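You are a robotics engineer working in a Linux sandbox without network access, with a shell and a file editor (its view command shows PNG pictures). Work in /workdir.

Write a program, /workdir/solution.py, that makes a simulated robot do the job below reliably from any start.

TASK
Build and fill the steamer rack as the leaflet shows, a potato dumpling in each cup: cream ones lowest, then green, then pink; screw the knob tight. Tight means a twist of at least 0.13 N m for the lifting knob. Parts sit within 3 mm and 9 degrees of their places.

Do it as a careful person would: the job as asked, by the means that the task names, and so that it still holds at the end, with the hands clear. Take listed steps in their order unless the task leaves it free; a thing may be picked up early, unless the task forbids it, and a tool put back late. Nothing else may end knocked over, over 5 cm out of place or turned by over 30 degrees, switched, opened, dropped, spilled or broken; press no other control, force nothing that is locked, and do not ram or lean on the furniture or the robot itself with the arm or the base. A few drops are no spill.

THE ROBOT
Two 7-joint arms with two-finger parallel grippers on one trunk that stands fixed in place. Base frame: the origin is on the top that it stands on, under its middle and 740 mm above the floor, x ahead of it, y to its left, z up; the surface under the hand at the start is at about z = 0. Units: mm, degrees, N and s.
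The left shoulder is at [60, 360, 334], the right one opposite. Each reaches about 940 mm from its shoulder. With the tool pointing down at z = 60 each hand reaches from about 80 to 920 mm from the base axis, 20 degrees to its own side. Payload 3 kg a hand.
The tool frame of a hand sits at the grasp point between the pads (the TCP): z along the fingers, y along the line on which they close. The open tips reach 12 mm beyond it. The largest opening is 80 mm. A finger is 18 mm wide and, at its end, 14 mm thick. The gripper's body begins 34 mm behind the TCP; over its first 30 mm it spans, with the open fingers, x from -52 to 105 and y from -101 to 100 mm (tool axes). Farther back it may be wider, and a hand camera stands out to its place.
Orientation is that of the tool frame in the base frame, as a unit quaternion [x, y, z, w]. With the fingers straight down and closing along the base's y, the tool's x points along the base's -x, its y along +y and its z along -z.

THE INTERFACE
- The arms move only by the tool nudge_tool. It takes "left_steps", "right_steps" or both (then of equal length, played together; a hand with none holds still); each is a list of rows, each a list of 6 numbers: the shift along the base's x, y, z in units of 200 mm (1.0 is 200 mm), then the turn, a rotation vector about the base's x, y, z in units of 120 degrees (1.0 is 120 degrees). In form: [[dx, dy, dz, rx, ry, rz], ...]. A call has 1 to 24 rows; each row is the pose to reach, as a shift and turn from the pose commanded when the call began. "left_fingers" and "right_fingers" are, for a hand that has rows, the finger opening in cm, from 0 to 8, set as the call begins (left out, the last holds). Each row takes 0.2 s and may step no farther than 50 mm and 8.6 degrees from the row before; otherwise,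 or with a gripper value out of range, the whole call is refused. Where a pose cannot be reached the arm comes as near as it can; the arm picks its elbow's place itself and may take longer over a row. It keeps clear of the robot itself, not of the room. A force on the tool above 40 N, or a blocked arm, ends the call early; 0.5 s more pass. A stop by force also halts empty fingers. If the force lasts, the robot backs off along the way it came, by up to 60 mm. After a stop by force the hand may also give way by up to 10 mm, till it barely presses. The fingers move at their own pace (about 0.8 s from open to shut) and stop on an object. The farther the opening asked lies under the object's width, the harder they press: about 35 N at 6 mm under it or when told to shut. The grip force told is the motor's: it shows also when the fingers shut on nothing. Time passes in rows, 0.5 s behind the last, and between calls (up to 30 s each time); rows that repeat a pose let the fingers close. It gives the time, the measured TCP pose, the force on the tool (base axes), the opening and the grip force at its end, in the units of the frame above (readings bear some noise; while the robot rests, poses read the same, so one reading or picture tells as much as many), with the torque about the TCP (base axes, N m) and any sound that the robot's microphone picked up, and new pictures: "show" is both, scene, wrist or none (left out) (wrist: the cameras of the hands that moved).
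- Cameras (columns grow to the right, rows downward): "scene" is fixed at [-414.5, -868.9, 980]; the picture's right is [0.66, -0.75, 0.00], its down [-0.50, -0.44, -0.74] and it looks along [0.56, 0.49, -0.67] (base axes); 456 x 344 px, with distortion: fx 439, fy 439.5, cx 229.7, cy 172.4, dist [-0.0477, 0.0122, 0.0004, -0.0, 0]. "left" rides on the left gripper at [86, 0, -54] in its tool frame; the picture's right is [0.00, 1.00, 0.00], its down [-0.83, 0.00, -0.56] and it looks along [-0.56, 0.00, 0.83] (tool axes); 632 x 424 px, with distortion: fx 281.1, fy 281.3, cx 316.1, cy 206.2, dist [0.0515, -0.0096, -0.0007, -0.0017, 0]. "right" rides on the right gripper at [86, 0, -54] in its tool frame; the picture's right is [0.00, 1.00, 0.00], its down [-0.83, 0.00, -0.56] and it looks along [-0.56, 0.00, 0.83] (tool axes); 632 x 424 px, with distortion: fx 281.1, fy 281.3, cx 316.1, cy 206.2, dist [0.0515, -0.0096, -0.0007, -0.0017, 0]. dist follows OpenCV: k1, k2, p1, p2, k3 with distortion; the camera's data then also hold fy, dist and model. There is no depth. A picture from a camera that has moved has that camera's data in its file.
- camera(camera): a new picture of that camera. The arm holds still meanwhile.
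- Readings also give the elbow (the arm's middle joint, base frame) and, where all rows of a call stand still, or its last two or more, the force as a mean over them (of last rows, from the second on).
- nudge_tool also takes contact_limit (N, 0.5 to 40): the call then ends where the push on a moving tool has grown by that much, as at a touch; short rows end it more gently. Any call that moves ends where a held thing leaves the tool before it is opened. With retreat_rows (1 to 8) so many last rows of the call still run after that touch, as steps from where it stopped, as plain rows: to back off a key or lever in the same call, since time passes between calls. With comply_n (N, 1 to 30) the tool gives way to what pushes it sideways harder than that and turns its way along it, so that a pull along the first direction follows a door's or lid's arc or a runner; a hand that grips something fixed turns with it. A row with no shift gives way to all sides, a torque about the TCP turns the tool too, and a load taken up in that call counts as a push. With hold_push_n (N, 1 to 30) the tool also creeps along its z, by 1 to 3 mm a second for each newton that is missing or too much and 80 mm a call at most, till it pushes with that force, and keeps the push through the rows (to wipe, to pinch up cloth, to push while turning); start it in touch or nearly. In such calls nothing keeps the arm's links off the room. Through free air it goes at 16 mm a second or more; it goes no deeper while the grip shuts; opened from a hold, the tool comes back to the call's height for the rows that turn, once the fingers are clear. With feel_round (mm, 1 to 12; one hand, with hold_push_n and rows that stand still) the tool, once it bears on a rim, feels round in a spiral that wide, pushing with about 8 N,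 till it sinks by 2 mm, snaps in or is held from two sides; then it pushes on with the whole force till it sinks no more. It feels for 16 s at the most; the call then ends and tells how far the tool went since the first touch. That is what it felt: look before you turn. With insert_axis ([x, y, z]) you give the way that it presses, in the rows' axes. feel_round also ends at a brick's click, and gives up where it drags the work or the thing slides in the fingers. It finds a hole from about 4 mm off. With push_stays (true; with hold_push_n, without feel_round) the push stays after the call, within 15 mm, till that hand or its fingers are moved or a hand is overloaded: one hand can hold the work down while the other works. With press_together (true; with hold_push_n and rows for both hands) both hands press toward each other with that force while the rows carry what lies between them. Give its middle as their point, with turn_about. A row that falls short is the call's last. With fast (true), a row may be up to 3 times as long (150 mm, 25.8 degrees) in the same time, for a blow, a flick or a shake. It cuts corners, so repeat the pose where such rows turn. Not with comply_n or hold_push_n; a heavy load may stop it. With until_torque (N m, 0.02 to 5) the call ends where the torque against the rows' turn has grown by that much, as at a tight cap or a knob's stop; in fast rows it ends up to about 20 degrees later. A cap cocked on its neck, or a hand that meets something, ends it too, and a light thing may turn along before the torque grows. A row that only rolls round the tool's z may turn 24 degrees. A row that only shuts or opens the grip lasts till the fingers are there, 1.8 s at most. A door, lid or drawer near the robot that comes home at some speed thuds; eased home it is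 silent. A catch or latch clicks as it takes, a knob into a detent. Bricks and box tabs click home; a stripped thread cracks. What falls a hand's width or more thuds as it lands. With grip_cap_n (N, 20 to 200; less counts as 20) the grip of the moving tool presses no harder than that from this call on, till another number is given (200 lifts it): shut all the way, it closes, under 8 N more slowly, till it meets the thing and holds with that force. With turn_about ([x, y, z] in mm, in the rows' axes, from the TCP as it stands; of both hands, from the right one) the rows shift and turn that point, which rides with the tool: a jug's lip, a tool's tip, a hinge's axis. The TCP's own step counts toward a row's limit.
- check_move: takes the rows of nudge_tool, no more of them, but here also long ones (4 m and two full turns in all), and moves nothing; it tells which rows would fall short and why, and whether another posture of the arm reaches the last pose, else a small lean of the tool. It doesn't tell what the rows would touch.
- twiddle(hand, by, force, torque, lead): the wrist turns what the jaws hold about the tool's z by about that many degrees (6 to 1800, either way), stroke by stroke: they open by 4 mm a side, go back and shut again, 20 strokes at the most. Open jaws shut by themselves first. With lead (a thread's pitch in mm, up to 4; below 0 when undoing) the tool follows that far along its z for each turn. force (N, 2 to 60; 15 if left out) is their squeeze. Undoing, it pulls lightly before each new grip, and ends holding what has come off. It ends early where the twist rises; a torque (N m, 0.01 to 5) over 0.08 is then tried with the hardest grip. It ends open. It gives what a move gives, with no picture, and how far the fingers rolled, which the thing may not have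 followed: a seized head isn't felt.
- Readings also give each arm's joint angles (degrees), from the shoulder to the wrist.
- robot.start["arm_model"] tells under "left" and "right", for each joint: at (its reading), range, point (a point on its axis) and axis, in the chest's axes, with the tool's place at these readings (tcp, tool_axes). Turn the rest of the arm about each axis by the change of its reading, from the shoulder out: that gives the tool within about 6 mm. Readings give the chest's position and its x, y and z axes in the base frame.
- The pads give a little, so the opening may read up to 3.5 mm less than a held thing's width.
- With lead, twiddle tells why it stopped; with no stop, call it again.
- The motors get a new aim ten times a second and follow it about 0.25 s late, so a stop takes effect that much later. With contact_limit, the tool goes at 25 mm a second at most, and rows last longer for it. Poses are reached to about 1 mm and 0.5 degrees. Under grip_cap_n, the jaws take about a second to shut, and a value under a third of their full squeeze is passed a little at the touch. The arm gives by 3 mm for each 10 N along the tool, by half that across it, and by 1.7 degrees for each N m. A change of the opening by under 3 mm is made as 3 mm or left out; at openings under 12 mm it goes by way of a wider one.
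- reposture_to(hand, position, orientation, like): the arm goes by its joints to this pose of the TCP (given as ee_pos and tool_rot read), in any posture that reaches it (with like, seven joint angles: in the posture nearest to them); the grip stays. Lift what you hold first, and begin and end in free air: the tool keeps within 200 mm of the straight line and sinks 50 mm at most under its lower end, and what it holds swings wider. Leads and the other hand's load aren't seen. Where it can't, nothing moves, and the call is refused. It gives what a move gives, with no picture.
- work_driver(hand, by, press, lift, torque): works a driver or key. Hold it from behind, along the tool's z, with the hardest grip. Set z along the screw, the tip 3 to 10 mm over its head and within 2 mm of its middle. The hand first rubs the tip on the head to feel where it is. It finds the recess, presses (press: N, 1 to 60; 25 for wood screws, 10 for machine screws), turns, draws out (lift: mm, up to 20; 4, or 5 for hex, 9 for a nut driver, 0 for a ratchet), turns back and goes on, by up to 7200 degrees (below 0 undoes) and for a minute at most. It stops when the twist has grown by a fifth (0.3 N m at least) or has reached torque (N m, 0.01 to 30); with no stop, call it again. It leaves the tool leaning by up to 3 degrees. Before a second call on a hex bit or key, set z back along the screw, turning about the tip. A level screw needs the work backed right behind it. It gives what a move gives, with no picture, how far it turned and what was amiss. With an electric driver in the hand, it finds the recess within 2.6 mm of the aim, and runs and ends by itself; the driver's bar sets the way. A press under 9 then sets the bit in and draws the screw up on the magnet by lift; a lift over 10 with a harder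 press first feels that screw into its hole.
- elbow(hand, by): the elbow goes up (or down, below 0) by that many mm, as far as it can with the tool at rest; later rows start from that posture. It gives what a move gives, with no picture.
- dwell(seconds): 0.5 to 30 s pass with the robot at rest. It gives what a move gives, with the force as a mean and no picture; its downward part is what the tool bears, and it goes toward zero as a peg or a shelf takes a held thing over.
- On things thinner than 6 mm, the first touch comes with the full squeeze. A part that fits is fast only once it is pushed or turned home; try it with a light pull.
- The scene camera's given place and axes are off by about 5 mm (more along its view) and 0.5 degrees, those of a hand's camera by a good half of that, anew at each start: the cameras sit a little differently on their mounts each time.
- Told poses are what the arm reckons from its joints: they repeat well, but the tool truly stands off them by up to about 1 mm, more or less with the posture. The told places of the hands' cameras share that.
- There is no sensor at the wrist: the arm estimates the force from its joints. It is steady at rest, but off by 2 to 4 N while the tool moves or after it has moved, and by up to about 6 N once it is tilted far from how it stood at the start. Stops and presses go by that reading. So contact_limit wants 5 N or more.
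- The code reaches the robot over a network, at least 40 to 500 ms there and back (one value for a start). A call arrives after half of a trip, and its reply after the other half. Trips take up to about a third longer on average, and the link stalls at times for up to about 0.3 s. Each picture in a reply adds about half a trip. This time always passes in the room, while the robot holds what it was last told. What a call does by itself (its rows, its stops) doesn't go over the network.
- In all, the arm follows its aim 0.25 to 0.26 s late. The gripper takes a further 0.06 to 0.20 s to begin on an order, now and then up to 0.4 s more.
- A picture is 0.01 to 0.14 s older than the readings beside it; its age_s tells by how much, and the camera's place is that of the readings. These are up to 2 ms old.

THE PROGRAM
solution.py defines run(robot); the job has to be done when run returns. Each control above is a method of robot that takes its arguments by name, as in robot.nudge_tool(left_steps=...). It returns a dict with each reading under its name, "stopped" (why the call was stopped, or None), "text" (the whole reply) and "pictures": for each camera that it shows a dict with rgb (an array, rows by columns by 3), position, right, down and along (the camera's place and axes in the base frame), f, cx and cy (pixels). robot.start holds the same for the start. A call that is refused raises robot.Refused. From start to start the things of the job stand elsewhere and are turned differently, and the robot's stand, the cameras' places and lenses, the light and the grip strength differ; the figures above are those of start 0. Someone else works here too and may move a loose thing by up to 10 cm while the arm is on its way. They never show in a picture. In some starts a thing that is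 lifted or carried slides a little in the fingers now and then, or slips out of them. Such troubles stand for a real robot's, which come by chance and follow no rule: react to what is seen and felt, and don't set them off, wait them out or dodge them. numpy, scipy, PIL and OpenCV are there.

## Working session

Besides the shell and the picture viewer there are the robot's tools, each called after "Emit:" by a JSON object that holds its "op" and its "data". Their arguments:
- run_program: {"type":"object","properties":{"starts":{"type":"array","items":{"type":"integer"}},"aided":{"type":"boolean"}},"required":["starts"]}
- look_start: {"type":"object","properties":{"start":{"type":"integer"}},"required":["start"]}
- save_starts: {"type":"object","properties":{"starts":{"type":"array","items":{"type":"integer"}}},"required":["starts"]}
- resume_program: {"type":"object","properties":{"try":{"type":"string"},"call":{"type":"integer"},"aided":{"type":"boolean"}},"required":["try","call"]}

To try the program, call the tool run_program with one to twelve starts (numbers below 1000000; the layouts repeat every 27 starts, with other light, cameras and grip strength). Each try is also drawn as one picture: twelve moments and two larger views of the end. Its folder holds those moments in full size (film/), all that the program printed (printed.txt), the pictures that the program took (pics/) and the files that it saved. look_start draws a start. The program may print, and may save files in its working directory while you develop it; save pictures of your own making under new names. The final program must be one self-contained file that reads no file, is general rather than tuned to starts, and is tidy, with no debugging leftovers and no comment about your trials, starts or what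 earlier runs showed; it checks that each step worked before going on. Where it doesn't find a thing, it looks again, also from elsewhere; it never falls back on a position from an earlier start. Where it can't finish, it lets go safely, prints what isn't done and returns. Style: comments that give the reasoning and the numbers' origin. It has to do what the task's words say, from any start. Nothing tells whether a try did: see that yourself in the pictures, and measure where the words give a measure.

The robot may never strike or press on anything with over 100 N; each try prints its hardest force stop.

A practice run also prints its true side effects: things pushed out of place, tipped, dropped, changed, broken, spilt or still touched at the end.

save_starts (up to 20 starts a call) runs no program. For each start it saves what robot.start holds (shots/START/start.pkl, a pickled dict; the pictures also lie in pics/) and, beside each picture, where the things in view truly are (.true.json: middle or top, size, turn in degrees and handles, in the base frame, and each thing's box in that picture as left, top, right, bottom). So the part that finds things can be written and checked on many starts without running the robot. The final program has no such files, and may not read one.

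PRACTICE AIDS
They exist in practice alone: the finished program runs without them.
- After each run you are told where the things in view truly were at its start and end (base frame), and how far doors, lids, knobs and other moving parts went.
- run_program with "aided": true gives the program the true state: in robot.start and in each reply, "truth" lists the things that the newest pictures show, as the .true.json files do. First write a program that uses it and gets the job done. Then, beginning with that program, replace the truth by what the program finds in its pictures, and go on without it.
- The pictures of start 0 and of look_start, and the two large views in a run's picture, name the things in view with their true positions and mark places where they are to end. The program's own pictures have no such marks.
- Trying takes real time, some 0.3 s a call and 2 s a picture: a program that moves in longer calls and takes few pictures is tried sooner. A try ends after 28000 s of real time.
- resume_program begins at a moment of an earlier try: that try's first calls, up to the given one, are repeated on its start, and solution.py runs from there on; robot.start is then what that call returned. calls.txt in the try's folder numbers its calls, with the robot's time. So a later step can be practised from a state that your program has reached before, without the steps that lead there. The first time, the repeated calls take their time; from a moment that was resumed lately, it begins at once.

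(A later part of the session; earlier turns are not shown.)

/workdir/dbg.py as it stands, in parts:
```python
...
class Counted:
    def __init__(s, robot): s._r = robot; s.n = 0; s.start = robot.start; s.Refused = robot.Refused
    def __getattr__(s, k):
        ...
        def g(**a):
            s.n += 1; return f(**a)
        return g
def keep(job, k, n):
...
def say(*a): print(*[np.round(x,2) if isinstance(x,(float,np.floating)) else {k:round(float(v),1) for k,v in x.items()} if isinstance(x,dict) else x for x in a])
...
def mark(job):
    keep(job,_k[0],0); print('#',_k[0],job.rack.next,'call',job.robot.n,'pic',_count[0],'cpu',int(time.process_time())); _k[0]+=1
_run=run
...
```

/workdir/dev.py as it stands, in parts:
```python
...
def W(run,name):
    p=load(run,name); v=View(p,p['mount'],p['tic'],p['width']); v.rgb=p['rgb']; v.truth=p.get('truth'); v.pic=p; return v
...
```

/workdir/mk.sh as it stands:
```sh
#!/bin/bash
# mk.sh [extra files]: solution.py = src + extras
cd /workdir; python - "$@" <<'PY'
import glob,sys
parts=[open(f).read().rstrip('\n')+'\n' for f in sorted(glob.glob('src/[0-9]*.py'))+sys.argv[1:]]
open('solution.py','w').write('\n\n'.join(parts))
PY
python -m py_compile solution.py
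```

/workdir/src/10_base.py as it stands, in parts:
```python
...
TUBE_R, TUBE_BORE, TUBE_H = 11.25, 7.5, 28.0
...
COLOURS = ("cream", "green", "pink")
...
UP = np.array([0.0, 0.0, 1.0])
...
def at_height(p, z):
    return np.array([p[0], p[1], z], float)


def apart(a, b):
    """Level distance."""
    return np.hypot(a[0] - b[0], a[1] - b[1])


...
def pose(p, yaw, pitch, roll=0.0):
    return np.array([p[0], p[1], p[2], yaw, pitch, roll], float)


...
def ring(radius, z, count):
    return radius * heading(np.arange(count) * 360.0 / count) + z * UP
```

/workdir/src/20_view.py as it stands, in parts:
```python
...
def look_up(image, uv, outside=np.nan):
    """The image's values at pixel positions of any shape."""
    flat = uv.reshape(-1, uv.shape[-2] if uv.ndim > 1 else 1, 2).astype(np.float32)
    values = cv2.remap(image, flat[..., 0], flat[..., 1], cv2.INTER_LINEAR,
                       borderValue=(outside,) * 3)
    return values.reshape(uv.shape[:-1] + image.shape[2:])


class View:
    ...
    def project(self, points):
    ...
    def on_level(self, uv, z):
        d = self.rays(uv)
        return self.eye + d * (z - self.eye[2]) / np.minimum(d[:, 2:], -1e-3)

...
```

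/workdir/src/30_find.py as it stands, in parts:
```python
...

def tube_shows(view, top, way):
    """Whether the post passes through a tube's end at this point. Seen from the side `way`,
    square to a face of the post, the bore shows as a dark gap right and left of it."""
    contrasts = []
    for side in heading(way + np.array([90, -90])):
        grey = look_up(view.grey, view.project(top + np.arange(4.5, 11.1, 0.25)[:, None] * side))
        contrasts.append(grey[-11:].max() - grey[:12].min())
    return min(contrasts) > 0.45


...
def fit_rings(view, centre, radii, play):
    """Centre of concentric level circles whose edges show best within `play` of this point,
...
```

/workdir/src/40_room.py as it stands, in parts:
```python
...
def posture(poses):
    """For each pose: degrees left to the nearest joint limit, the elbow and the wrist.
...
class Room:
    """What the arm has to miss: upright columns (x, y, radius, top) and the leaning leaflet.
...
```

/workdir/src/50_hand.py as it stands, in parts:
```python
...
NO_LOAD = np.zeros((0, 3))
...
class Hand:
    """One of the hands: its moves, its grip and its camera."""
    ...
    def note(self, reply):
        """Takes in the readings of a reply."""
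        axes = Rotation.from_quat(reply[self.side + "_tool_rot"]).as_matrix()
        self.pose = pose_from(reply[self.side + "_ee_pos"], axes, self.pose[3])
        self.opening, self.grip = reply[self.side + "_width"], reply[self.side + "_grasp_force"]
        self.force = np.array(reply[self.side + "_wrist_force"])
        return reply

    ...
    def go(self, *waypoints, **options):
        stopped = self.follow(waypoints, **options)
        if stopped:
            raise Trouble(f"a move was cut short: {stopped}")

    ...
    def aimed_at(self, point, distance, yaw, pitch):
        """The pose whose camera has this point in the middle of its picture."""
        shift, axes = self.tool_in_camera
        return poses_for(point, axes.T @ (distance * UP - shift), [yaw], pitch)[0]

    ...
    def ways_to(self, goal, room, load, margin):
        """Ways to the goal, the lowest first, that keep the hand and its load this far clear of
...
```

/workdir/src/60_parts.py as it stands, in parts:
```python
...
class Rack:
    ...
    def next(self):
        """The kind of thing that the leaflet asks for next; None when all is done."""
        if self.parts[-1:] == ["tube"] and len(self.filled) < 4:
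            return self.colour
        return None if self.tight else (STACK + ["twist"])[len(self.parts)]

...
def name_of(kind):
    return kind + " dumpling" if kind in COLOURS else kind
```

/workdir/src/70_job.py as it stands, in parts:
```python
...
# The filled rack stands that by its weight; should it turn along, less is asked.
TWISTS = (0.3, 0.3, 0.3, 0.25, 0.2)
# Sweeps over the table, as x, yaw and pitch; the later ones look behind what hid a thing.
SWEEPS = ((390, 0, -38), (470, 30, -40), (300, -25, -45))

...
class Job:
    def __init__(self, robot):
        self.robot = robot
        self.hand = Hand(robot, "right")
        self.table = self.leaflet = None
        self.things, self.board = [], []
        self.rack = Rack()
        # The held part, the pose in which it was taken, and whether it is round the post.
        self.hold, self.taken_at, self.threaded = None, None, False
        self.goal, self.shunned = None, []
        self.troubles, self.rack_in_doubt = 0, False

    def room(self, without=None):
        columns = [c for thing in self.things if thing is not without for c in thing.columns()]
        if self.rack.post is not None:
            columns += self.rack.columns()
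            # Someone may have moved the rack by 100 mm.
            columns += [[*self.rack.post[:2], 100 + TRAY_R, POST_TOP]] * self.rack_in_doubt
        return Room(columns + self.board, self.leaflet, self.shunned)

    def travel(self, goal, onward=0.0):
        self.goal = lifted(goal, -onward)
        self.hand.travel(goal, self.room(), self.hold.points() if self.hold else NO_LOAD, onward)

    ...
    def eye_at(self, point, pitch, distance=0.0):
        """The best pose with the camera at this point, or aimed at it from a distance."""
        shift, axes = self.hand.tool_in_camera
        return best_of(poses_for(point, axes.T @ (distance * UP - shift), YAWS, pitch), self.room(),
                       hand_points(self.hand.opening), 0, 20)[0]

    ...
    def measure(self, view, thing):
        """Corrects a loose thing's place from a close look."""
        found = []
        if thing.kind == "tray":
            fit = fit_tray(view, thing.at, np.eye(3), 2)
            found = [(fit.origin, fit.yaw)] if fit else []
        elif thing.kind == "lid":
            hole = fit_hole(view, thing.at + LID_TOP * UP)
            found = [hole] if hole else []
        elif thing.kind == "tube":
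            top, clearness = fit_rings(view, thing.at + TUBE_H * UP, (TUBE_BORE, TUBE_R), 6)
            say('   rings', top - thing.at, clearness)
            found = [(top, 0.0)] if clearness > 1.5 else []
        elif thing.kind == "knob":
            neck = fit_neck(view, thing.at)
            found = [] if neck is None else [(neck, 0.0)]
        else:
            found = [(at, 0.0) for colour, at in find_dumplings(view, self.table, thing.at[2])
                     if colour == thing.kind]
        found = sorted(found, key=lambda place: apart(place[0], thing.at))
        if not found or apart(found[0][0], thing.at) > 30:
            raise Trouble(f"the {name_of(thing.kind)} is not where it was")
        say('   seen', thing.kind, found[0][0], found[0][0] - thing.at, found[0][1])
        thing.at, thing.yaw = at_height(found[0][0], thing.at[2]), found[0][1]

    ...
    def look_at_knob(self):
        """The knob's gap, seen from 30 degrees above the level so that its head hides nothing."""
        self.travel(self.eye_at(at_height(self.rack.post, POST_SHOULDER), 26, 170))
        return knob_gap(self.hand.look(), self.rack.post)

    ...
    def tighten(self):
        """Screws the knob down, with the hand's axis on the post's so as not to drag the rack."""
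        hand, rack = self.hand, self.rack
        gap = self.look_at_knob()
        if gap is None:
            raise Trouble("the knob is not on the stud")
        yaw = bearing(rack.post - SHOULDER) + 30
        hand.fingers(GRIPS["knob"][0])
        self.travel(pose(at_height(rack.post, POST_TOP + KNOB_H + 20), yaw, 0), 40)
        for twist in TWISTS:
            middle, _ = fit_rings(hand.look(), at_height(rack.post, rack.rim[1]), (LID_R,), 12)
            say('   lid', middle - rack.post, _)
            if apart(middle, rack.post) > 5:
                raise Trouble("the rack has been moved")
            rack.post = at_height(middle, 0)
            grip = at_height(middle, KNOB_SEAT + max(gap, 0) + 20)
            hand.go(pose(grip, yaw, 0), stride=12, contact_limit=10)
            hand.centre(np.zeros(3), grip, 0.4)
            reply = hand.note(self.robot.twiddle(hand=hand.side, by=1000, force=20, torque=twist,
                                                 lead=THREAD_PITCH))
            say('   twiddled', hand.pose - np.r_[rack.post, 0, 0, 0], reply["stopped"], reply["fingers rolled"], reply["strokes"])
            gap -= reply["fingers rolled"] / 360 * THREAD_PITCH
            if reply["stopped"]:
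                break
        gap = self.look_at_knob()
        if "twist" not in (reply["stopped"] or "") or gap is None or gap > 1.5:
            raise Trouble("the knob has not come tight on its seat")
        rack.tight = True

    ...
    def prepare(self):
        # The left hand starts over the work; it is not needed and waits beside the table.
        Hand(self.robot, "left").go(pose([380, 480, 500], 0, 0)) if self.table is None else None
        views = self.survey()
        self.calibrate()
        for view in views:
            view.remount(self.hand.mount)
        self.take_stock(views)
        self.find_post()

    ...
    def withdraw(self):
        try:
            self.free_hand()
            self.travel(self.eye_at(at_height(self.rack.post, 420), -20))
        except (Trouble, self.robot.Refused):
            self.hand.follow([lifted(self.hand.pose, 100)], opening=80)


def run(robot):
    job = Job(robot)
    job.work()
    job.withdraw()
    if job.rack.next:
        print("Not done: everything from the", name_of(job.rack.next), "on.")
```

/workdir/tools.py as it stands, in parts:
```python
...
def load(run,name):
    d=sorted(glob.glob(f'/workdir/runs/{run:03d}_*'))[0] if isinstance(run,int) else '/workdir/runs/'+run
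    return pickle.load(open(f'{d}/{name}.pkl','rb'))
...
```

```bash
cd /workdir && python - <<'E'
p='src/30_find.py'; s=open(p).read()
s=s.replace('''def tube_shows(''','''def fit_tube(view, top):
    """Middle of a standing tube's upper end within 6 mm of this point, or None."""
    end, clearness = fit_rings(view, top, (TUBE_BORE, TUBE_R), 6)
    bore, wall = (look_up(view.grey, view.project(end + ring(r, 0, 24))) for r in (4.5, 9.4))
    say('   rings', end - top, clearness, np.percentile(wall, 20) - np.median(bore))
    return end if clearness > 1.5 and np.percentile(wall, 20) - np.median(bore) > 0.15 else None


def tube_shows(''')
open(p,'w').write(s)
p='src/70_job.py'; s=open(p).read()
s=s.replace('''            top, clearness = fit_rings(view, thing.at + TUBE_H * UP, (TUBE_BORE, TUBE_R), 6)
            say('   rings', top - thing.at, clearness)
            found = [(top, 0.0)] if clearness > 1.5 else []
''','''            top = fit_tube(view, thing.at + TUBE_H * UP)
            found = [] if top is None else [(top, 0.0)]
''')
s=s.replace('''        # The left hand starts over the work; it is not needed and waits beside the table.
        Hand(self.robot, "left").go(pose([380, 480, 500], 0, 0)) if self.table is None else None
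''','''        # The left hand starts over the work; it is not needed and waits out of the way.
        self.left.go(pose([380, 480, 500], 0, 0))
''').replace('''self.hand = Hand(robot, "right")''','''self.hand, self.left = Hand(robot, "right"), Hand(robot, "left")''')
s=s.replace('''            if reply["stopped"]:
                break
        gap = self.look_at_knob()
        if "twist" not in (reply["stopped"] or "") or gap is None or gap > 1.5:
''','''            stop = reply["stopped"] or ""
            if stop:
                break
        if "twist" in stop and gap < 1.5:
            reply = hand.note(self.robot.twiddle(hand=hand.side, by=20, force=20, torque=LAST_TWIST))
            say('   last', reply["stopped"], reply["fingers rolled"], reply["strokes"])
        gap = self.look_at_knob()
        if "twist" not in stop or gap is None or gap > 1.5:
''').replace("TWISTS = (0.3, 0.3, 0.3, 0.25, 0.2)","TWISTS, LAST_TWIST = (0.3, 0.3, 0.3, 0.25, 0.2), 0.35")
s=s.replace('''            self.travel(self.eye_at(at_height(self.rack.post, 420), -20))
''','''            if self.rack.post is not None:
                self.travel(self.eye_at(at_height(self.rack.post, 420), -20))
''')
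s=s.replace('''        print("Not done: everything from the", name_of(job.rack.next), "on.")''','''        print("Not done: the leaflet's steps from the", name_of(job.rack.next), "on.")''')
open(p,'w').write(s)
p='src/60_parts.py'; s=open(p).read()
s=s.replace('''    return kind + " dumpling" if kind in COLOURS else kind''','''    return kind + " dumpling" if kind in COLOURS else kind.replace("twist", "knob's tightening")''')
open(p,'w').write(s)
p='dbg.py'; s=open(p).read()
s=s.replace('''            s.n += 1; return f(**a)
''','''            s.n += 1; r = f(**a)
            if isinstance(r, dict) and k != "check_move":
                x = {q: v for q, v in r.items() if not q.startswith(("left_", "right_", "chest")) and q not in ("t", "text", "pictures", "truth", "fingers rolled", "strokes") and v is not None}
                if x and not (list(x) == ["stopped"] and "contact_limit" in a and "force" in x["stopped"]): print("  !", s.n, k, r.get("t"), str(x)[:260])
                if "t" in r: s.t = r["t"]
            return r
''').replace("s.n = 0;","s.n = 0; s.t = 0;").replace("'cpu',int(time.process_time())","'t',job.robot.t,'cpu',int(time.process_time())")
open(p,'w').write(s)
E
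cat > t8.py <<'E'
from dev import *
import glob
# tube fits in run 022, at the right place and at wrong ones
class R:
    pass
for s in sorted(int(os.path.basename(d)) for d in glob.glob('shots/*')):
    st=pickle.load(open('shots/%d/start.pkl'%s,'rb')); r=R(); r.start=st
    H=Hand(r,'right'); L=Hand(r,'left')
    room=Room([],None); out=[]
    for x,yaw,pitch in SWEEPS:
        g=H.aimed_at([x,-430,0],425,yaw,pitch)
        out.append(next(H.ways_to(g,room,NO_LOAD,15),None) is not None)
    print(s,H.pose.round(0),L.pose.round(0),out)
for x,yaw,pitch in list(SWEEPS)+[(430,25,-35),(420,30,-30),(450,20,-30),(440,15,-25)]:
    q=np.array([H.aimed_at([x,y,0],425,yaw,pitch) for y in (-430,-130,170)]); print(x,yaw,pitch,posture(q)[0],q[:,:3].round(0).tolist())
E
python t8.py
```

```text
0 [ 402. -554.  301.   -0.   -0.    0.] [552. -18. 269.   0.  -0.   0.] [True, True, True]
1 [ 372. -408.  340.   -0.    0.    0.] [555. -86. 337.  -0.  -0.   0.] [True, True, True]
2 [ 422. -467.  359.   -0.   -0.    0.] [ 589. -108.  275.   -0.    0.    0.] [True, True, True]
3 [ 291. -441.  344.    0.   -0.   -0.] [535. -28. 355.   0.  -0.   0.] [True, True, True]
4 [ 465. -494.  348.   -0.   -0.    0.] [556. -66. 313.   0.  -0.   0.] [True, True, True]
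5 [ 344. -531.  314.    0.   -0.    0.] [549. -10. 269.   0.   0.  -0.] [True, True, True]
6 [  69. -780.  351.    0.   -0.    0.] [ 587. -106.  274.    0.   -0.    0.] [True, True, True]
7 [ 382. -575.  281.   -0.   -0.    0.] [552. -94. 249.   0.  -0.   0.] [True, True, True]
8 [ 377. -450.  284.    0.   -0.    0.] [557. -54. 298.   0.  -0.   0.] [True, True, True]
9 [ 403. -528.  301.    0.    0.   -0.] [ 593. -102.  318.    0.   -0.    0.] [True, True, True]
10 [ 372. -538.  258.    0.   -0.    0.] [485. -22. 346.   0.  -0.   0.] [True, True, True]
11 [ 412. -486.  314.    0.   -0.    0.] [578. -40. 349.   0.  -0.   0.] [True, True, True]
12 [ 427. -492.  308.    0.   -0.    0.] [ 524. -104.  327.    0.   -0.    0.] [True, True, True]
13 [ 452. -524.  359.    0.   -0.    0.] [556. -64. 342.  -0.  -0.   0.] [True, True, True]
14 [ 384. -497.  332.    0.   -0.    0.] [534. -84. 262.  -0.  -0.  -0.] [True, True, True]
15 [ 372. -559.  311.    0.   -0.    0.] [485. -19. 286.  -0.  -0.   0.] [True, True, True]
16 [ 410. -525.  359.    0.   -0.    0.] [595. -86. 327.   0.  -0.   0.] [True, True, True]
17 [ 370. -518.  298.    0.   -0.    0.] [643. -40. 296.   0.  -0.   0.] [True, True, True]
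18 [ 359. -518.  341.   -0.   -0.   -0.] [558. -43. 317.  -0.  -0.   0.] [True, True, True]
19 [ 407. -433.  261.    0.   -0.    0.] [642. -57. 262.   0.  -0.   0.] [True, True, True]
20 [ 360. -439.  280.   -0.   -0.    0.] [620. -31. 258.  -0.  -0.   0.] [True, True, True]
21 [ 439. -509.  335.    0.   -0.    0.] [552. -41. 350.   0.  -0.   0.] [True, True, True]
22 [ 403. -537.  272.    0.   -0.    0.] [611. -28. 336.   0.   0.  -0.] [True, True, True]
23 [ 411. -429.  358.    0.   -0.    0.] [585. -40. 332.  -0.   0.   0.] [True, True, True]
24 [ 458. -494.  359.    0.   -0.    0.] [480. -73. 359.   0.  -0.  -0.] [True, True, True]
25 [ 430. -530.  334.   -0.   -0.    0.] [572. -24. 250.  -0.  -0.   0.] [True, True, True]
26 [ 407. -505.  358.    0.   -0.    0.] [557. -47. 354.   0.  -0.   0.] [True, True, True]
390 0 -38 [11. 11. 11.] [[453.0, -429.0, 328.0], [453.0, -129.0, 328.0], [453.0, 171.0, 328.0]]
470 30 -40 [ 11.  11. -90.] [[534.0, -392.0, 325.0], [534.0, -92.0, 325.0], [534.0, 208.0, 325.0]]
300 -25 -45 [11. 11. 11.] [[394.0, -473.0, 317.0], [394.0, -173.0, 317.0], [394.0, 127.0, 317.0]]
430 25 -35 [ 11.  11. -90.] [[472.0, -410.0, 330.0], [472.0, -110.0, 330.0], [472.0, 190.0, 330.0]]
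420 30 -30 [11. 11. 11.] [[435.0, -421.0, 333.0], [435.0, -121.0, 333.0], [435.0, 179.0, 333.0]]
450 20 -30 [11. 11. 11.] [[466.0, -423.0, 333.0], [466.0, -123.0, 333.0], [466.0, 177.0, 333.0]]
440 15 -25 [11. 11. 11.] [[428.0, -432.0, 333.0], [428.0, -132.0, 333.0], [428.0, 168.0, 333.0]]
```

```bash
cd /workdir && sed -i 's/(470, 30, -40)/(440, 15, -25)/' src/70_job.py && cat > t8.py <<'E'
from dev import *
import glob
for f in sorted(glob.glob('runs/022_start29/[0-9]*.pkl')):
    n=os.path.basename(f)[:3]; v=W('022_start29',n)
    if abs(v.pic['width']-40)<2 and v.tcp[2]<70:
        for t in v.truth or []:
            if 'tube' in t['name'] and apart(t['centre'],v.tcp)<15:
                top=at_height(t['centre'],28); print(n)
                for d in ([0,0,0],[3,3,0],[12,0,0],[0,20,0],[-30,0,0],[20,20,0]): print('  ',d,fit_tube(v,top+d) is not None)
E
python t8.py
```

```text
024
   rings [ 1.55 -1.04 -2.07] 2.4011906531765557 0.7483282
   [0, 0, 0] True
   rings [-1.45 -3.96 -2.07] 2.696392485587575 0.7552285
   [3, 3, 0] True
   rings [-7.   -1.71  3.46] 2.506129824665343 -0.55824065
   [12, 0, 0] False
   rings [  4.88  -1.59 -11.66] 1.4561171982303163 -0.32754993
   [0, 20, 0] False
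   rings [-4.74  7.31 -9.27] 1.417802161839259 -0.18477917
   [-30, 0, 0] False
   rings [2.04 3.36 8.98] 1.9832977141464816 -0.12799168
   [20, 20, 0] False
095
   rings [ 0.14  0.56 -7.52] 2.0556638865249144 1.2052064
   [0, 0, 0] True
   rings [-2.86 -2.44 -7.52] 2.368798086982237 1.2052064
   [3, 3, 0] True
   rings [-6.24 -1.6  -2.59] 1.5685290475716969 -0.10358381
   [12, 0, 0] False
   rings [ 4.47 -2.22 -4.73] 1.3889867421616893 -0.077570915
   [0, 20, 0] False
   rings [ -5.36   8.31 -11.62] 2.2064331820488694 -0.5124941
   [-30, 0, 0] False
   rings [5.08 2.57 7.62] 1.9841144640930506 -0.075184345
   [20, 20, 0] False
099
   rings [ 0.29 -0.56 -1.54] 2.294188217166241 0.9151821
   [0, 0, 0] True
   rings [-2.71 -3.56 -1.54] 2.5981966563213494 0.9151821
   [3, 3, 0] True
   rings [ -6.27  -1.53 -14.12] 1.9468592790096182 -0.2049675
   [12, 0, 0] False
   rings [-5.32 -3.21 -1.54] 1.4570875952357474 -0.013308048
   [0, 20, 0] False
   rings [-4.34  8.84 -9.86] 2.254134530105931 -0.41564512
   [-30, 0, 0] False
   rings [ 4.57  2.07 10.71] 2.0570559100987422 -0.08566952
   [20, 20, 0] False
```

```bash
cd /workdir && python - <<'E'
p='src/30_find.py'; s=open(p).read()
s=s.replace('''    return end if clearness > 1.5 and np.percentile(wall, 20) - np.median(bore) > 0.15 else None
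''','''    if clearness < 1.5 or np.percentile(wall, 20) - np.median(bore) < 0.2:
        return None
    return view.on_level(view.project(end), top[2])[0]
''')
open(p,'w').write(s)
E
grep -B2 -A12 'seen tube' runs/022_start29/printed.txt | grep -v 'seen\|--' | cut -c1-120 | head -60; ./mk.sh dbg.py
```

```text
   seated [0.06 0.36 0.11] -3.68 0.1
1 tube call 82 pic 23 cpu 11
   grip [ 229.93 -168.34   22.     10.    -45.      0.  ] [ 0.67 -0.06 -0.1 ] 22.2 25.1
   rings [-0.03 -0.84 -0.76] 2.32
   in hand [-0.03 -0.84 -0.76] [0. 0. 0.]
   lowest [ 398.4  -213.22   97.66   49.95  -45.1     0.03] 33
   rings [-0.21 -0.25  1.13] 2.01
   in hand [-0.21 -0.25  1.13] [0. 0. 0.]
   rings [ 0.14  0.12 -1.14] 1.99
   in hand [ 0.14  0.12 -1.14] [0. 0. 0.]
   stud [array([  0.02,  -0.08, 189.  ])] [ -0.14   0.1  175.74]
   rings [ 0.09  0.12 -0.77] 2.07
   in hand [ 0.09  0.12 -0.77] [0. 0. 0.]
   wiggled None [  0.03   0.51 167.78] [-1.8  1.7  0.8]
   seated [-0.04 -0.05 -0.12] 0.06 0.11
7 tube call 237 pic 59 cpu 30
   grip [ 187.61 -235.65   22.     65.    -45.      0.  ] [-0.01 -0.45  0.1 ] 22.4 24.9
   rings [ 0.94  0.16 -0.76] 2.5
   in hand [ 0.94  0.16 -0.76] [0. 0. 0.]
   lowest [ 398.27 -215.38  110.86   25.13  -44.98    0.14] 0
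   rings [-0.19 -0.06  0.  ] 2.1
   in hand [-0.19 -0.06  0.  ] [0. 0. 0.]
   rings [ 0.14  0.04 -0.38] 2.09
   in hand [ 0.14  0.04 -0.38] [0. 0. 0.]
   stud [array([ -0.09,   0.01, 189.  ])] [  0.1    0.33 176.84]
   rings [ 0.08  0.04 -0.38] 2.08
   in hand [ 0.08  0.04 -0.38] [0. 0. 0.]
   wiggled None [ -0.33   0.06 168.45] [-0.5  1.5  2.2]
TROUBLE the tube is not where it was call 390 pic 95
14 tube call 399 pic 98 cpu 53
   grip [ 181.57 -138.88   22.     85.    -45.      0.  ] [-0.47  0.28  0.8 ] 22.3 25.2
   rings [ 0.2   1.19 -1.16] 2.42
   in hand [ 0.2   1.19 -1.16] [0. 0. 0.]
   lowest [ 396.97 -214.38  157.96   54.86  -45.21   -0.12] 0
   rings [-0.02 -0.34  1.14] 2.09
   in hand [-0.02 -0.34  1.14] [0. 0. 0.]
   rings [0. 0. 0.] 2.05
   in hand [0. 0. 0.] [0. 0. 0.]
   stud [array([  0.06,  -0.15, 189.  ])] [ -0.23  -0.27 176.67]
   rings [ 0.13  0.41 -1.55] 2.03
   in hand [ 0.13  0.41 -1.55] [0. 0. 0.]
   wiggled None [ -0.28   0.49 166.25] [-0.9  1.   0.2]
```

Emit:
{"op": "run_program", "data": {"starts": [30,37,38,53]}}

```text
start 30: the program ran to its end; ended at 1423 s after 838 calls; force stops 0; side effects: none; picture: runs/028_start30/film.png
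truly, at the start (base frame, mm): steamer foot middle [379.0, -217.0, 94.0], turned -109.0 degrees; plain dumpling middle [392.0, -561.0, 25.0], turned -72.0 degrees; plain dumpling middle [324.0, -583.0, 25.0], turned -72.0 degrees; plain dumpling middle [214.0, -475.0, 25.0], turned -72.0 degrees; steamer tray middle [269.0, -16.0, 9.0], turned -88.0 degrees; spacer tube middle [175.0, -142.0, 14.0], turned -94.0 degrees; spinach dumpling middle [372.0, -496.0, 25.0], turned -72.0 degrees; spinach dumpling middle [330.0, -366.0, 25.0], turned -72.0 degrees; spinach dumpling middle [235.0, -540.0, 25.0], turned -72.0 degrees; spinach dumpling middle [303.0, -518.0, 25.0], turned -72.0 degrees; steamer tray middle [463.0, -27.0, 9.0], turned -95.0 degrees; spacer tube middle [245.0, -140.0, 14.0], turned -121.0 degrees; beet dumpling middle [282.0, -453.0, 25.0], turned -72.0 degrees; beet dumpling middle [351.0, -431.0, 25.0], turned -72.0 degrees; beet dumpling middle [193.0, -410.0, 25.0], turned -72.0 degrees; beet dumpling middle [262.0, -388.0, 25.0], turned -72.0 degrees
truly, at the end (base frame, mm): steamer foot middle [378.0, -206.0, 94.0], turned -154.0 degrees; plain dumpling middle [332.0, -189.0, 42.0], turned 92.0 degrees; steamer tray middle [377.0, -205.0, 79.0], turned -154.0 degrees; spinach dumpling middle [334.0, -188.0, 88.0], turned -6.0 degrees; steamer tray middle [378.0, -206.0, 33.0], turned -154.0 degrees; beet dumpling middle [282.0, -453.0, 25.0], turned -72.0 degrees; beet dumpling middle [351.0, -431.0, 25.0], turned -72.0 degrees; beet dumpling middle [193.0, -410.0, 24.0], turned -72.0 degrees; beet dumpling middle [262.0, -388.0, 24.0], turned -72.0 degrees; steamer tray middle [378.0, -206.0, 125.0], turned -64.0 degrees; spacer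 tube middle [243.0, -264.0, 14.0], turned -109.0 degrees; drip cover middle [473.0, 187.0, 7.0], turned -101.0 degrees; lifting knob middle [508.0, -290.0, 14.0], turned -86.0 degrees; steamer leaflet middle [713.0, -262.0, 133.0], turned -91.0 degrees
 of": [90.0, -290.0], 'stops so far': 1}
  ! 797 camera None {'taken': ''}
  ! 799 nudge_tool 1367.2 {"right joints allow a turn about the tool's z of": [60.0, -290.0], 'stops so far': 1}
  ! 800 camera None {'taken': ''}
  ! 802 nudge_tool 1375.2 {"right joints allow a turn about the tool's z of": [180.0, -230.0], 'stops so far': 1}
  ! 803 camera None {'taken': ''}
  ! 805 nudge_tool 1378.1 {"right joints allow a turn about the tool's z of": [130.0, -230.0], 'stops so far': 1}
  ! 806 camera None {'taken': ''}
  ! 808 nudge_tool 1381.1 {"right joints allow a turn about the tool's z of": [130.0, -240.0], 'stops so far': 1}
  ! 809 camera None {'taken': ''}
   post [-0.02  0.16  0.  ] 0.22
  ! 811 nudge_tool 1385.4 {"right joints allow a turn about the tool's z of": [100.0, -260.0], 'stops so far': 1}
  ! 812 camera None {'taken': ''}
# 40 tube call 812 pic 208 t 1385.4 cpu 142
Looking again: there is no room to take the tube
# 41 tube call 812 pic 208 t 1385.4 cpu 142
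  ! 814 nudge_tool 1389.2 {"right joints allow a turn about the tool's z of": [130.0, -250.0], 'stops so far': 1}
  ! 815 camera None {'taken': ''}
  ! 817 nudge_tool 1392.8 {"right joints allow a turn about the tool's z of": [130.0, -250.0], 'stops so far': 1}
  ! 818 camera None {'taken': ''}
  ! 820 nudge_tool 1396.8 {"right joints allow a turn about the tool's z of": [100.0, -280.0], 'stops so far': 1}
  ! 821 camera None {'taken': ''}
  ! 823 nudge_tool 1400.9 {"right joints allow a turn about the tool's z of": [70.0, -280.0], 'stops so far': 1}
  ! 824 camera None {'taken': ''}
  ! 826 nudge_tool 1408.8 {"right joints allow a turn about the tool's z of": [180.0, -230.0], 'stops so far': 1}
  ! 827 camera None {'taken': ''}
  ! 829 nudge_tool 1411.7 {"right joints allow a turn about the tool's z of": [130.0, -230.0], 'stops so far': 1}
  ! 830 camera None {'taken': ''}
  ! 832 nudge_tool 1414.6 {"right joints allow a turn about the tool's z of": [130.0, -240.0], 'stops so far': 1}
  ! 833 camera None {'taken': ''}
   post [ 0.01 -0.31  0.  ] -0.39
  ! 835 nudge_tool 1418.9 {"right joints allow a turn about the tool's z of": [100.0, -260.0], 'stops so far': 1}
  ! 836 camera None {'taken': ''}
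# 42 tube call 836 pic 216 t 1418.9 cpu 147
Looking again: there is no room to take the tube
# 43 tube call 836 pic 216 t 1418.9 cpu 147
  ! 838 nudge_tool 1422.9 {"right joints allow a turn about the tool's z of": [130.0, -240.0], 'stops so far': 1}
Not done: the leaflet's steps from the tube on.

start 37: the program ran to its end; ended at 302 s after 208 calls; force stops 0; side effects: none; picture: runs/028_start37/film.png
truly, at the start (base frame, mm): steamer foot middle [396.0, -215.0, 94.0], turned -102.0 degrees; plain dumpling middle [270.0, -609.0, 25.0], turned -72.0 degrees; plain dumpling middle [406.0, -564.0, 25.0], turned -72.0 degrees; plain dumpling middle [338.0, -587.0, 25.0], turned -72.0 degrees; plain dumpling middle [227.0, -480.0, 25.0], turned -72.0 degrees; steamer tray middle [261.0, -19.0, 9.0], turned -95.0 degrees; spacer tube middle [181.0, -221.0, 14.0], turned -92.0 degrees; spinach dumpling middle [385.0, -499.0, 25.0], turned -72.0 degrees; spinach dumpling middle [342.0, -370.0, 25.0], turned -72.0 degrees; spinach dumpling middle [248.0, -545.0, 25.0], turned -72.0 degrees; spinach dumpling middle [317.0, -522.0, 25.0], turned -72.0 degrees; steamer tray middle [474.0, -21.0, 9.0], turned -106.0 degrees; spacer tube middle [238.0, -151.0, 14.0], turned -76.0 degrees; beet dumpling middle [295.0, -458.0, 25.0], turned -72.0 degrees; beet dumpling middle [364.0, -435.0, 25.0], turned -72.0 degrees; beet dumpling middle [205.0, -416.0, 25.0], turned -72.0 degrees
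truly, at the end (base frame, mm): steamer foot middle [388.0, -201.0, 94.0], turned -64.0 degrees; plain dumpling middle [406.0, -564.0, 25.0], turned -72.0 degrees; plain dumpling middle [338.0, -587.0, 25.0], turned -72.0 degrees; plain dumpling middle [227.0, -480.0, 25.0], turned -72.0 degrees; steamer tray middle [261.0, -19.0, 9.0], turned -95.0 degrees; spacer tube middle [181.0, -221.0, 14.0], turned -92.0 degrees; spinach dumpling middle [385.0, -499.0, 25.0], turned -72.0 degrees; spinach dumpling middle [342.0, -370.0, 25.0], turned -72.0 degrees; spinach dumpling middle [248.0, -545.0, 25.0], turned -72.0 degrees; spinach dumpling middle [317.0, -522.0, 25.0], turned -72.0 degrees; steamer tray middle [474.0, -21.0, 9.0], turned -106.0 degrees; spacer tube middle [238.0, -151.0, 14.0], turned -76.0 degrees; beet dumpling middle [295.0, -458.0, 25.0], turned -72.0 degrees; beet dumpling middle [364.0, -435.0, 25.0], turned -72.0 degrees; beet dumpling middle [205.0, -416.0, 25.0], turned -72.0 degrees; beet dumpling middle [274.0, -393.0, 25.0], turned -72.0 degrees
160 nudge_tool 246.1 {"right joints allow a turn about the tool's z of": [130.0, -190.0]}
  ! 161 camera None {'taken': ''}
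   post [-1.04  0.44  0.  ] 0.22
  ! 163 nudge_tool 249.5 {"right joints allow a turn about the tool's z of": [130.0, -190.0]}
  ! 164 camera None {'taken': ''}
# 5 tray call 164 pic 51 t 249.5 cpu 40
  ! 166 nudge_tool 252.4 {"right joints allow a turn about the tool's z of": [140.0, -220.0]}
  ! 167 camera None {'taken': ''}
  ! 169 nudge_tool 255.1 {"right joints allow a turn about the tool's z of": [130.0, -220.0]}
  ! 170 camera None {'taken': ''}
  ! 172 nudge_tool 258.0 {"right joints allow a turn about the tool's z of": [130.0, -190.0]}
  ! 173 camera None {'taken': ''}
Looking again: the post is not where it was
# 6 tray call 173 pic 54 t 258.0 cpu 41
  ! 175 nudge_tool 261.5 {"right joints allow a turn about the tool's z of": [140.0, -180.0]}
  ! 176 camera None {'taken': ''}
  ! 178 nudge_tool 265.5 {"right joints allow a turn about the tool's z of": [200.0, -190.0]}
  ! 179 camera None {'taken': ''}
  ! 181 nudge_tool 269.4 {"right joints allow a turn about the tool's z of": [110.0, -220.0]}
  ! 182 camera None {'taken': ''}
  ! 184 nudge_tool 273.3 {"right joints allow a turn about the tool's z of": [80.0, -280.0]}
  ! 185 camera None {'taken': ''}
  ! 187 nudge_tool 281.3 {"right joints allow a turn about the tool's z of": [140.0, -220.0]}
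  ! 188 camera None {'taken': ''}
  ! 190 nudge_tool 284.0 {"right joints allow a turn about the tool's z of": [130.0, -220.0]}
  ! 191 camera None {'taken': ''}
  ! 193 nudge_tool 286.7 {"right joints allow a turn about the tool's z of": [180.0, -190.0]}
  ! 194 camera None {'taken': ''}
   post [-0.21  0.46  0.  ] -0.39
  ! 196 nudge_tool 290.0 {"right joints allow a turn about the tool's z of": [130.0, -190.0]}
  ! 197 camera None {'taken': ''}
# 7 tray call 197 pic 62 t 290.0 cpu 46
  ! 199 nudge_tool 293.0 {"right joints allow a turn about the tool's z of": [140.0, -220.0]}
  ! 200 camera None {'taken': ''}
  ! 202 nudge_tool 295.7 {"right joints allow a turn about the tool's z of": [130.0, -220.0]}
  ! 203 camera None {'taken': ''}
  ! 205 nudge_tool 298.4 {"right joints allow a turn about the tool's z of": [180.0, -190.0]}
  ! 206 camera None {'taken': ''}
Looking again: the post is not where it was
# 8 tray call 206 pic 65 t 298.4 cpu 46
  ! 208 nudge_tool 302.1 {"right joints allow a turn about the tool's z of": [180.0, -180.0]}
Not done: the leaflet's steps from the tray on.

start 38: the program ran to its end; ended at 649 s after 448 calls; force stops 0; side effects: none; picture: runs/028_start38/film.png
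truly, at the start (base frame, mm): steamer foot middle [333.0, -199.0, 94.0], turned -94.0 degrees; plain dumpling middle [241.0, -617.0, 25.0], turned -89.0 degrees; plain dumpling middle [385.0, -615.0, 25.0], turned -89.0 degrees; plain dumpling middle [313.0, -616.0, 25.0], turned -89.0 degrees; plain dumpling middle [239.0, -481.0, 25.0], turned -89.0 degrees; steamer tray middle [257.0, -21.0, 9.0], turned -87.0 degrees; spinach dumpling middle [384.0, -547.0, 25.0], turned -89.0 degrees; spinach dumpling middle [383.0, -411.0, 25.0], turned -89.0 degrees; spinach dumpling middle [240.0, -549.0, 25.0], turned -89.0 degrees; spinach dumpling middle [312.0, -548.0, 25.0], turned -89.0 degrees; steamer tray middle [454.0, -18.0, 9.0], turned -94.0 degrees; beet dumpling middle [311.0, -480.0, 25.0], turned -89.0 degrees; beet dumpling middle [383.0, -479.0, 25.0], turned -89.0 degrees; beet dumpling middle [239.0, -413.0, 25.0], turned -89.0 degrees; beet dumpling middle [311.0, -412.0, 25.0], turned -89.0 degrees; steamer tray middle [201.0, 190.0, 9.0], turned -49.0 degrees
truly, at the end (base frame, mm): steamer foot middle [364.0, -195.0, 94.0], turned -61.0 degrees; plain dumpling middle [407.0, -208.0, 42.0], turned -110.0 degrees; plain dumpling middle [347.0, -240.0, 42.0], turned -120.0 degrees; plain dumpling middle [378.0, -146.0, 42.0], turned 61.0 degrees; plain dumpling middle [240.0, -481.0, 24.0], turned -91.0 degrees; steamer tray middle [257.0, -21.0, 9.0], turned -87.0 degrees; spacer tube middle [188.0, -156.0, 14.0], turned -94.0 degrees; spinach dumpling middle [384.0, -547.0, 25.0], turned -89.0 degrees; spinach dumpling middle [383.0, -411.0, 25.0], turned -89.0 degrees; spinach dumpling middle [240.0, -549.0, 24.0], turned -89.0 degrees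; spinach dumpling middle [312.0, -548.0, 25.0], turned -89.0 degrees; steamer tray middle [364.0, -195.0, 33.0], turned -151.0 degrees; spacer tube middle [228.0, -169.0, 14.0], turned -97.0 degrees; beet dumpling middle [311.0, -480.0, 24.0], turned -89.0 degrees; beet dumpling middle [383.0, -479.0, 25.0], turned -89.0 degrees; beet dumpling middle [239.0, -413.0, 24.0], turned -89.0 degrees
ts allow a turn about the tool's z of": [100.0, -220.0]}
  ! 404 camera None {'taken': ''}
  ! 406 nudge_tool 601.1 {"right joints allow a turn about the tool's z of": [80.0, -270.0]}
  ! 407 camera None {'taken': ''}
  ! 409 nudge_tool 609.1 {"right joints allow a turn about the tool's z of": [140.0, -180.0]}
  ! 410 camera None {'taken': ''}
  ! 412 nudge_tool 611.4 {"right joints allow a turn about the tool's z of": [130.0, -190.0]}
  ! 413 camera None {'taken': ''}
  ! 415 nudge_tool 613.8 {"right joints allow a turn about the tool's z of": [140.0, -190.0]}
  ! 416 camera None {'taken': ''}
   post [-0.02  0.04  0.  ] -0.1
   cup cream 2.79
   cup cream 0.94
   cup cream 2.21
# 17 cream call 416 pic 95 t 613.8 cpu 65
   margins [1.84]
   plan 1 [ 238.38 -479.54   10.  ] [ 238.12 -478.99   33.06  -65.    -25.      0.  ] [ 316.64 -180.62   64.18  120.    -25.      0.  ]
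  ! 418 nudge_tool 619.6 {"right joints allow a turn about the tool's z of": [110.0, -220.0]}
  ! 419 nudge_tool 623.2 {"right joints allow a turn about the tool's z of": [110.0, -210.0]}
  ! 420 camera None {'taken': ''}
   seen cream [ 239.09 -479.41   10.  ] [0.71 0.13 0.  ] 0.0
  ! 421 nudge_tool 625.4 {"right joints allow a turn about the tool's z of": [110.0, -210.0]}
  ! 422 nudge_tool 627.5 {"right joints allow a turn about the tool's z of": [120.0, -220.0]}
  ! 423 nudge_tool 629.2 {'stopped': 'stopped in row 3 (right hand): the held thing left the tool; the commanded pose is now the measured one', "right joints allow a turn about the tool's z of": [120.0, -220.0], 'stopped in row 3 (right hand)': 'the held thing left the tool; the comma
   grip [ 238.83 -478.86   33.06  -65.    -25.      0.  ] [0.37 0.26 0.64] 34.7 1.1
  ! 424 nudge_tool 631.1 {"right joints allow a turn about the tool's z of": [110.0, -220.0]}
  ! 425 camera None {'taken': ''}
   in hand [2.56 0.27 0.  ] [0. 0. 0.]
Looking again: there is no clear way
# 18 cream call 441 pic 97 t 631.1 cpu 67
  ! 443 nudge_tool 637.7 {"right joints allow a turn about the tool's z of": [110.0, -210.0]}
  ! 444 nudge_tool 640.6 {"right joints allow a turn about the tool's z of": [120.0, -220.0]}
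  ! 445 nudge_tool 642.1 {"right joints allow a turn about the tool's z of": [120.0, -220.0]}
  ! 447 nudge_tool 646.0 {"right joints allow a turn about the tool's z of": [170.0, -290.0]}
  ! 448 nudge_tool 649.3 {"right joints allow a turn about the tool's z of": [180.0, -180.0]}
Not done: the leaflet's steps from the cream dumpling on.

start 53: the program ran to its end; ended at 876 s after 549 calls; force stops 0; side effects: steam beet0 broken; picture: runs/028_start53/film.png
truly, at the start (base frame, mm): steamer foot middle [329.0, -200.0, 94.0], turned -90.0 degrees; plain dumpling middle [272.0, -580.0, 25.0], turned -70.0 degrees; plain dumpling middle [408.0, -531.0, 25.0], turned -70.0 degrees; plain dumpling middle [340.0, -555.0, 25.0], turned -70.0 degrees; plain dumpling middle [226.0, -453.0, 25.0], turned -70.0 degrees; steamer tray middle [275.0, -20.0, 9.0], turned -82.0 degrees; spacer tube middle [197.0, -139.0, 14.0], turned -77.0 degrees; spinach dumpling middle [384.0, -467.0, 25.0], turned -70.0 degrees; spinach dumpling middle [337.0, -339.0, 25.0], turned -70.0 degrees; spinach dumpling middle [249.0, -517.0, 25.0], turned -70.0 degrees; spinach dumpling middle [317.0, -492.0, 25.0], turned -70.0 degrees; steamer tray middle [460.0, -10.0, 9.0], turned -104.0 degrees; spacer tube middle [230.0, -189.0, 14.0], turned -83.0 degrees; beet dumpling middle [293.0, -428.0, 25.0], turned -70.0 degrees; beet dumpling middle [361.0, -403.0, 25.0], turned -70.0 degrees; beet dumpling middle [202.0, -389.0, 25.0], turned -70.0 degrees
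truly, at the end (base frame, mm): steamer foot middle [379.0, -184.0, 94.0], turned -61.0 degrees; plain dumpling middle [392.0, -138.0, 42.0], turned -20.0 degrees; plain dumpling middle [332.0, -171.0, 42.0], turned 70.0 degrees; steamer tray middle [379.0, -184.0, 79.0], turned -152.0 degrees; spinach dumpling middle [333.0, -170.0, 88.0], turned 66.0 degrees; spinach dumpling middle [392.0, -139.0, 88.0], turned 10.0 degrees; steamer tray middle [379.0, -185.0, 33.0], turned -151.0 degrees; beet dumpling middle [333.0, -171.0, 133.0], turned 40.0 degrees; beet dumpling middle [392.0, -138.0, 134.0], turned -25.0 degrees; beet dumpling middle [366.0, -231.0, 134.0], turned -125.0 degrees; beet dumpling middle [424.0, -197.0, 134.0], turned -60.0 degrees; steamer tray middle [379.0, -184.0, 125.0], turned -151.0 degrees; spacer tube middle [379.0, -185.0, 148.0], turned -120.0 degrees; drip cover middle [564.0, 170.0, 7.0], turned -92.0 degrees; lifting knob middle [523.0, -259.0, 14.0], turned -87.0 degrees; steamer leaflet middle [691.0, -222.0, 133.0], turned -84.0 degrees
 1.0
   cup pink 0.58
   cup pink 2.3
   cup pink 1.59
# 20 lid call 527 pic 132 t 841.3 cpu 68
  ! 529 nudge_tool 844.3 {"right joints allow a turn about the tool's z of": [140.0, -180.0]}
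  ! 530 camera None {'taken': ''}
  ! 532 nudge_tool 846.6 {"right joints allow a turn about the tool's z of": [130.0, -190.0]}
  ! 533 camera None {'taken': ''}
  ! 535 nudge_tool 849.0 {"right joints allow a turn about the tool's z of": [140.0, -190.0]}
  ! 536 camera None {'taken': ''}
   post [-0.01  0.25  0.  ] -0.68
  ! 537 nudge_tool 851.5 {"right joints allow a turn about the tool's z of": [140.0, -190.0]}
  ! 539 nudge_tool 855.5 {"right joints allow a turn about the tool's z of": [160.0, -160.0]}
  ! 540 camera None {'taken': ''}
   seen lid [563.59 168.4   12.  ] [ 0.65 -0.1  12.  ] 84.2
  ! 541 nudge_tool 857.7 {"right joints allow a turn about the tool's z of": [160.0, -160.0]}
  ! 542 nudge_tool 860.0 {"right joints allow a turn about the tool's z of": [160.0, -160.0]}
  ! 543 nudge_tool 861.7 {"right joints allow a turn about the tool's z of": [160.0, -160.0]}
   grip [563.59 168.4   19.5  110.   -35.     0.  ] [ 0.61 -0.2  -0.3 ] 24.1 41.1
  ! 544 nudge_tool 863.6 {"right joints allow a turn about the tool's z of": [160.0, -160.0]}
  ! 545 camera None {'taken': ''}
   square 2.74
   in hand [0.9 0.  0. ] [0.   0.   0.39]
   lowest [ 377.87 -184.04  181.2    53.78  -34.77   -0.04] 0
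  ! 547 nudge_tool 865.9 {'stopped': 'stopped in row 5 (right hand): the held thing left the tool; the commanded pose is now the measured one', "right joints allow a turn about the tool's z of": [170.0, -160.0], 'stopped in row 5 (right hand)': 'the held thing left the tool; the comma
Looking again: a move was cut short: stopped in row 5 (right hand): the held thing left the tool; the commanded pose is now the measured one
# 21 lid call 547 pic 137 t 865.9 cpu 70
  ! 548 nudge_tool 867.7 {"right joints allow a turn about the tool's z of": [170.0, -160.0]}
Looking again: there is no clear way
# 22 lid call 548 pic 137 t 867.7 cpu 71
Looking again: there is no clear way
# 23 lid call 548 pic 137 t 867.7 cpu 72
Looking again: there is no clear way
# 24 lid call 548 pic 137 t 867.7 cpu 73
Looking again: there is no clear way
# 25 lid call 548 pic 137 t 867.7 cpu 74
Looking again: there is no clear way
# 26 lid call 548 pic 137 t 867.7 cpu 75
  ! 549 nudge_tool 876.1 {"right joints allow a turn about the tool's z of": [170.0, -150.0]}
Not done: the leaflet's steps from the lid on.
```

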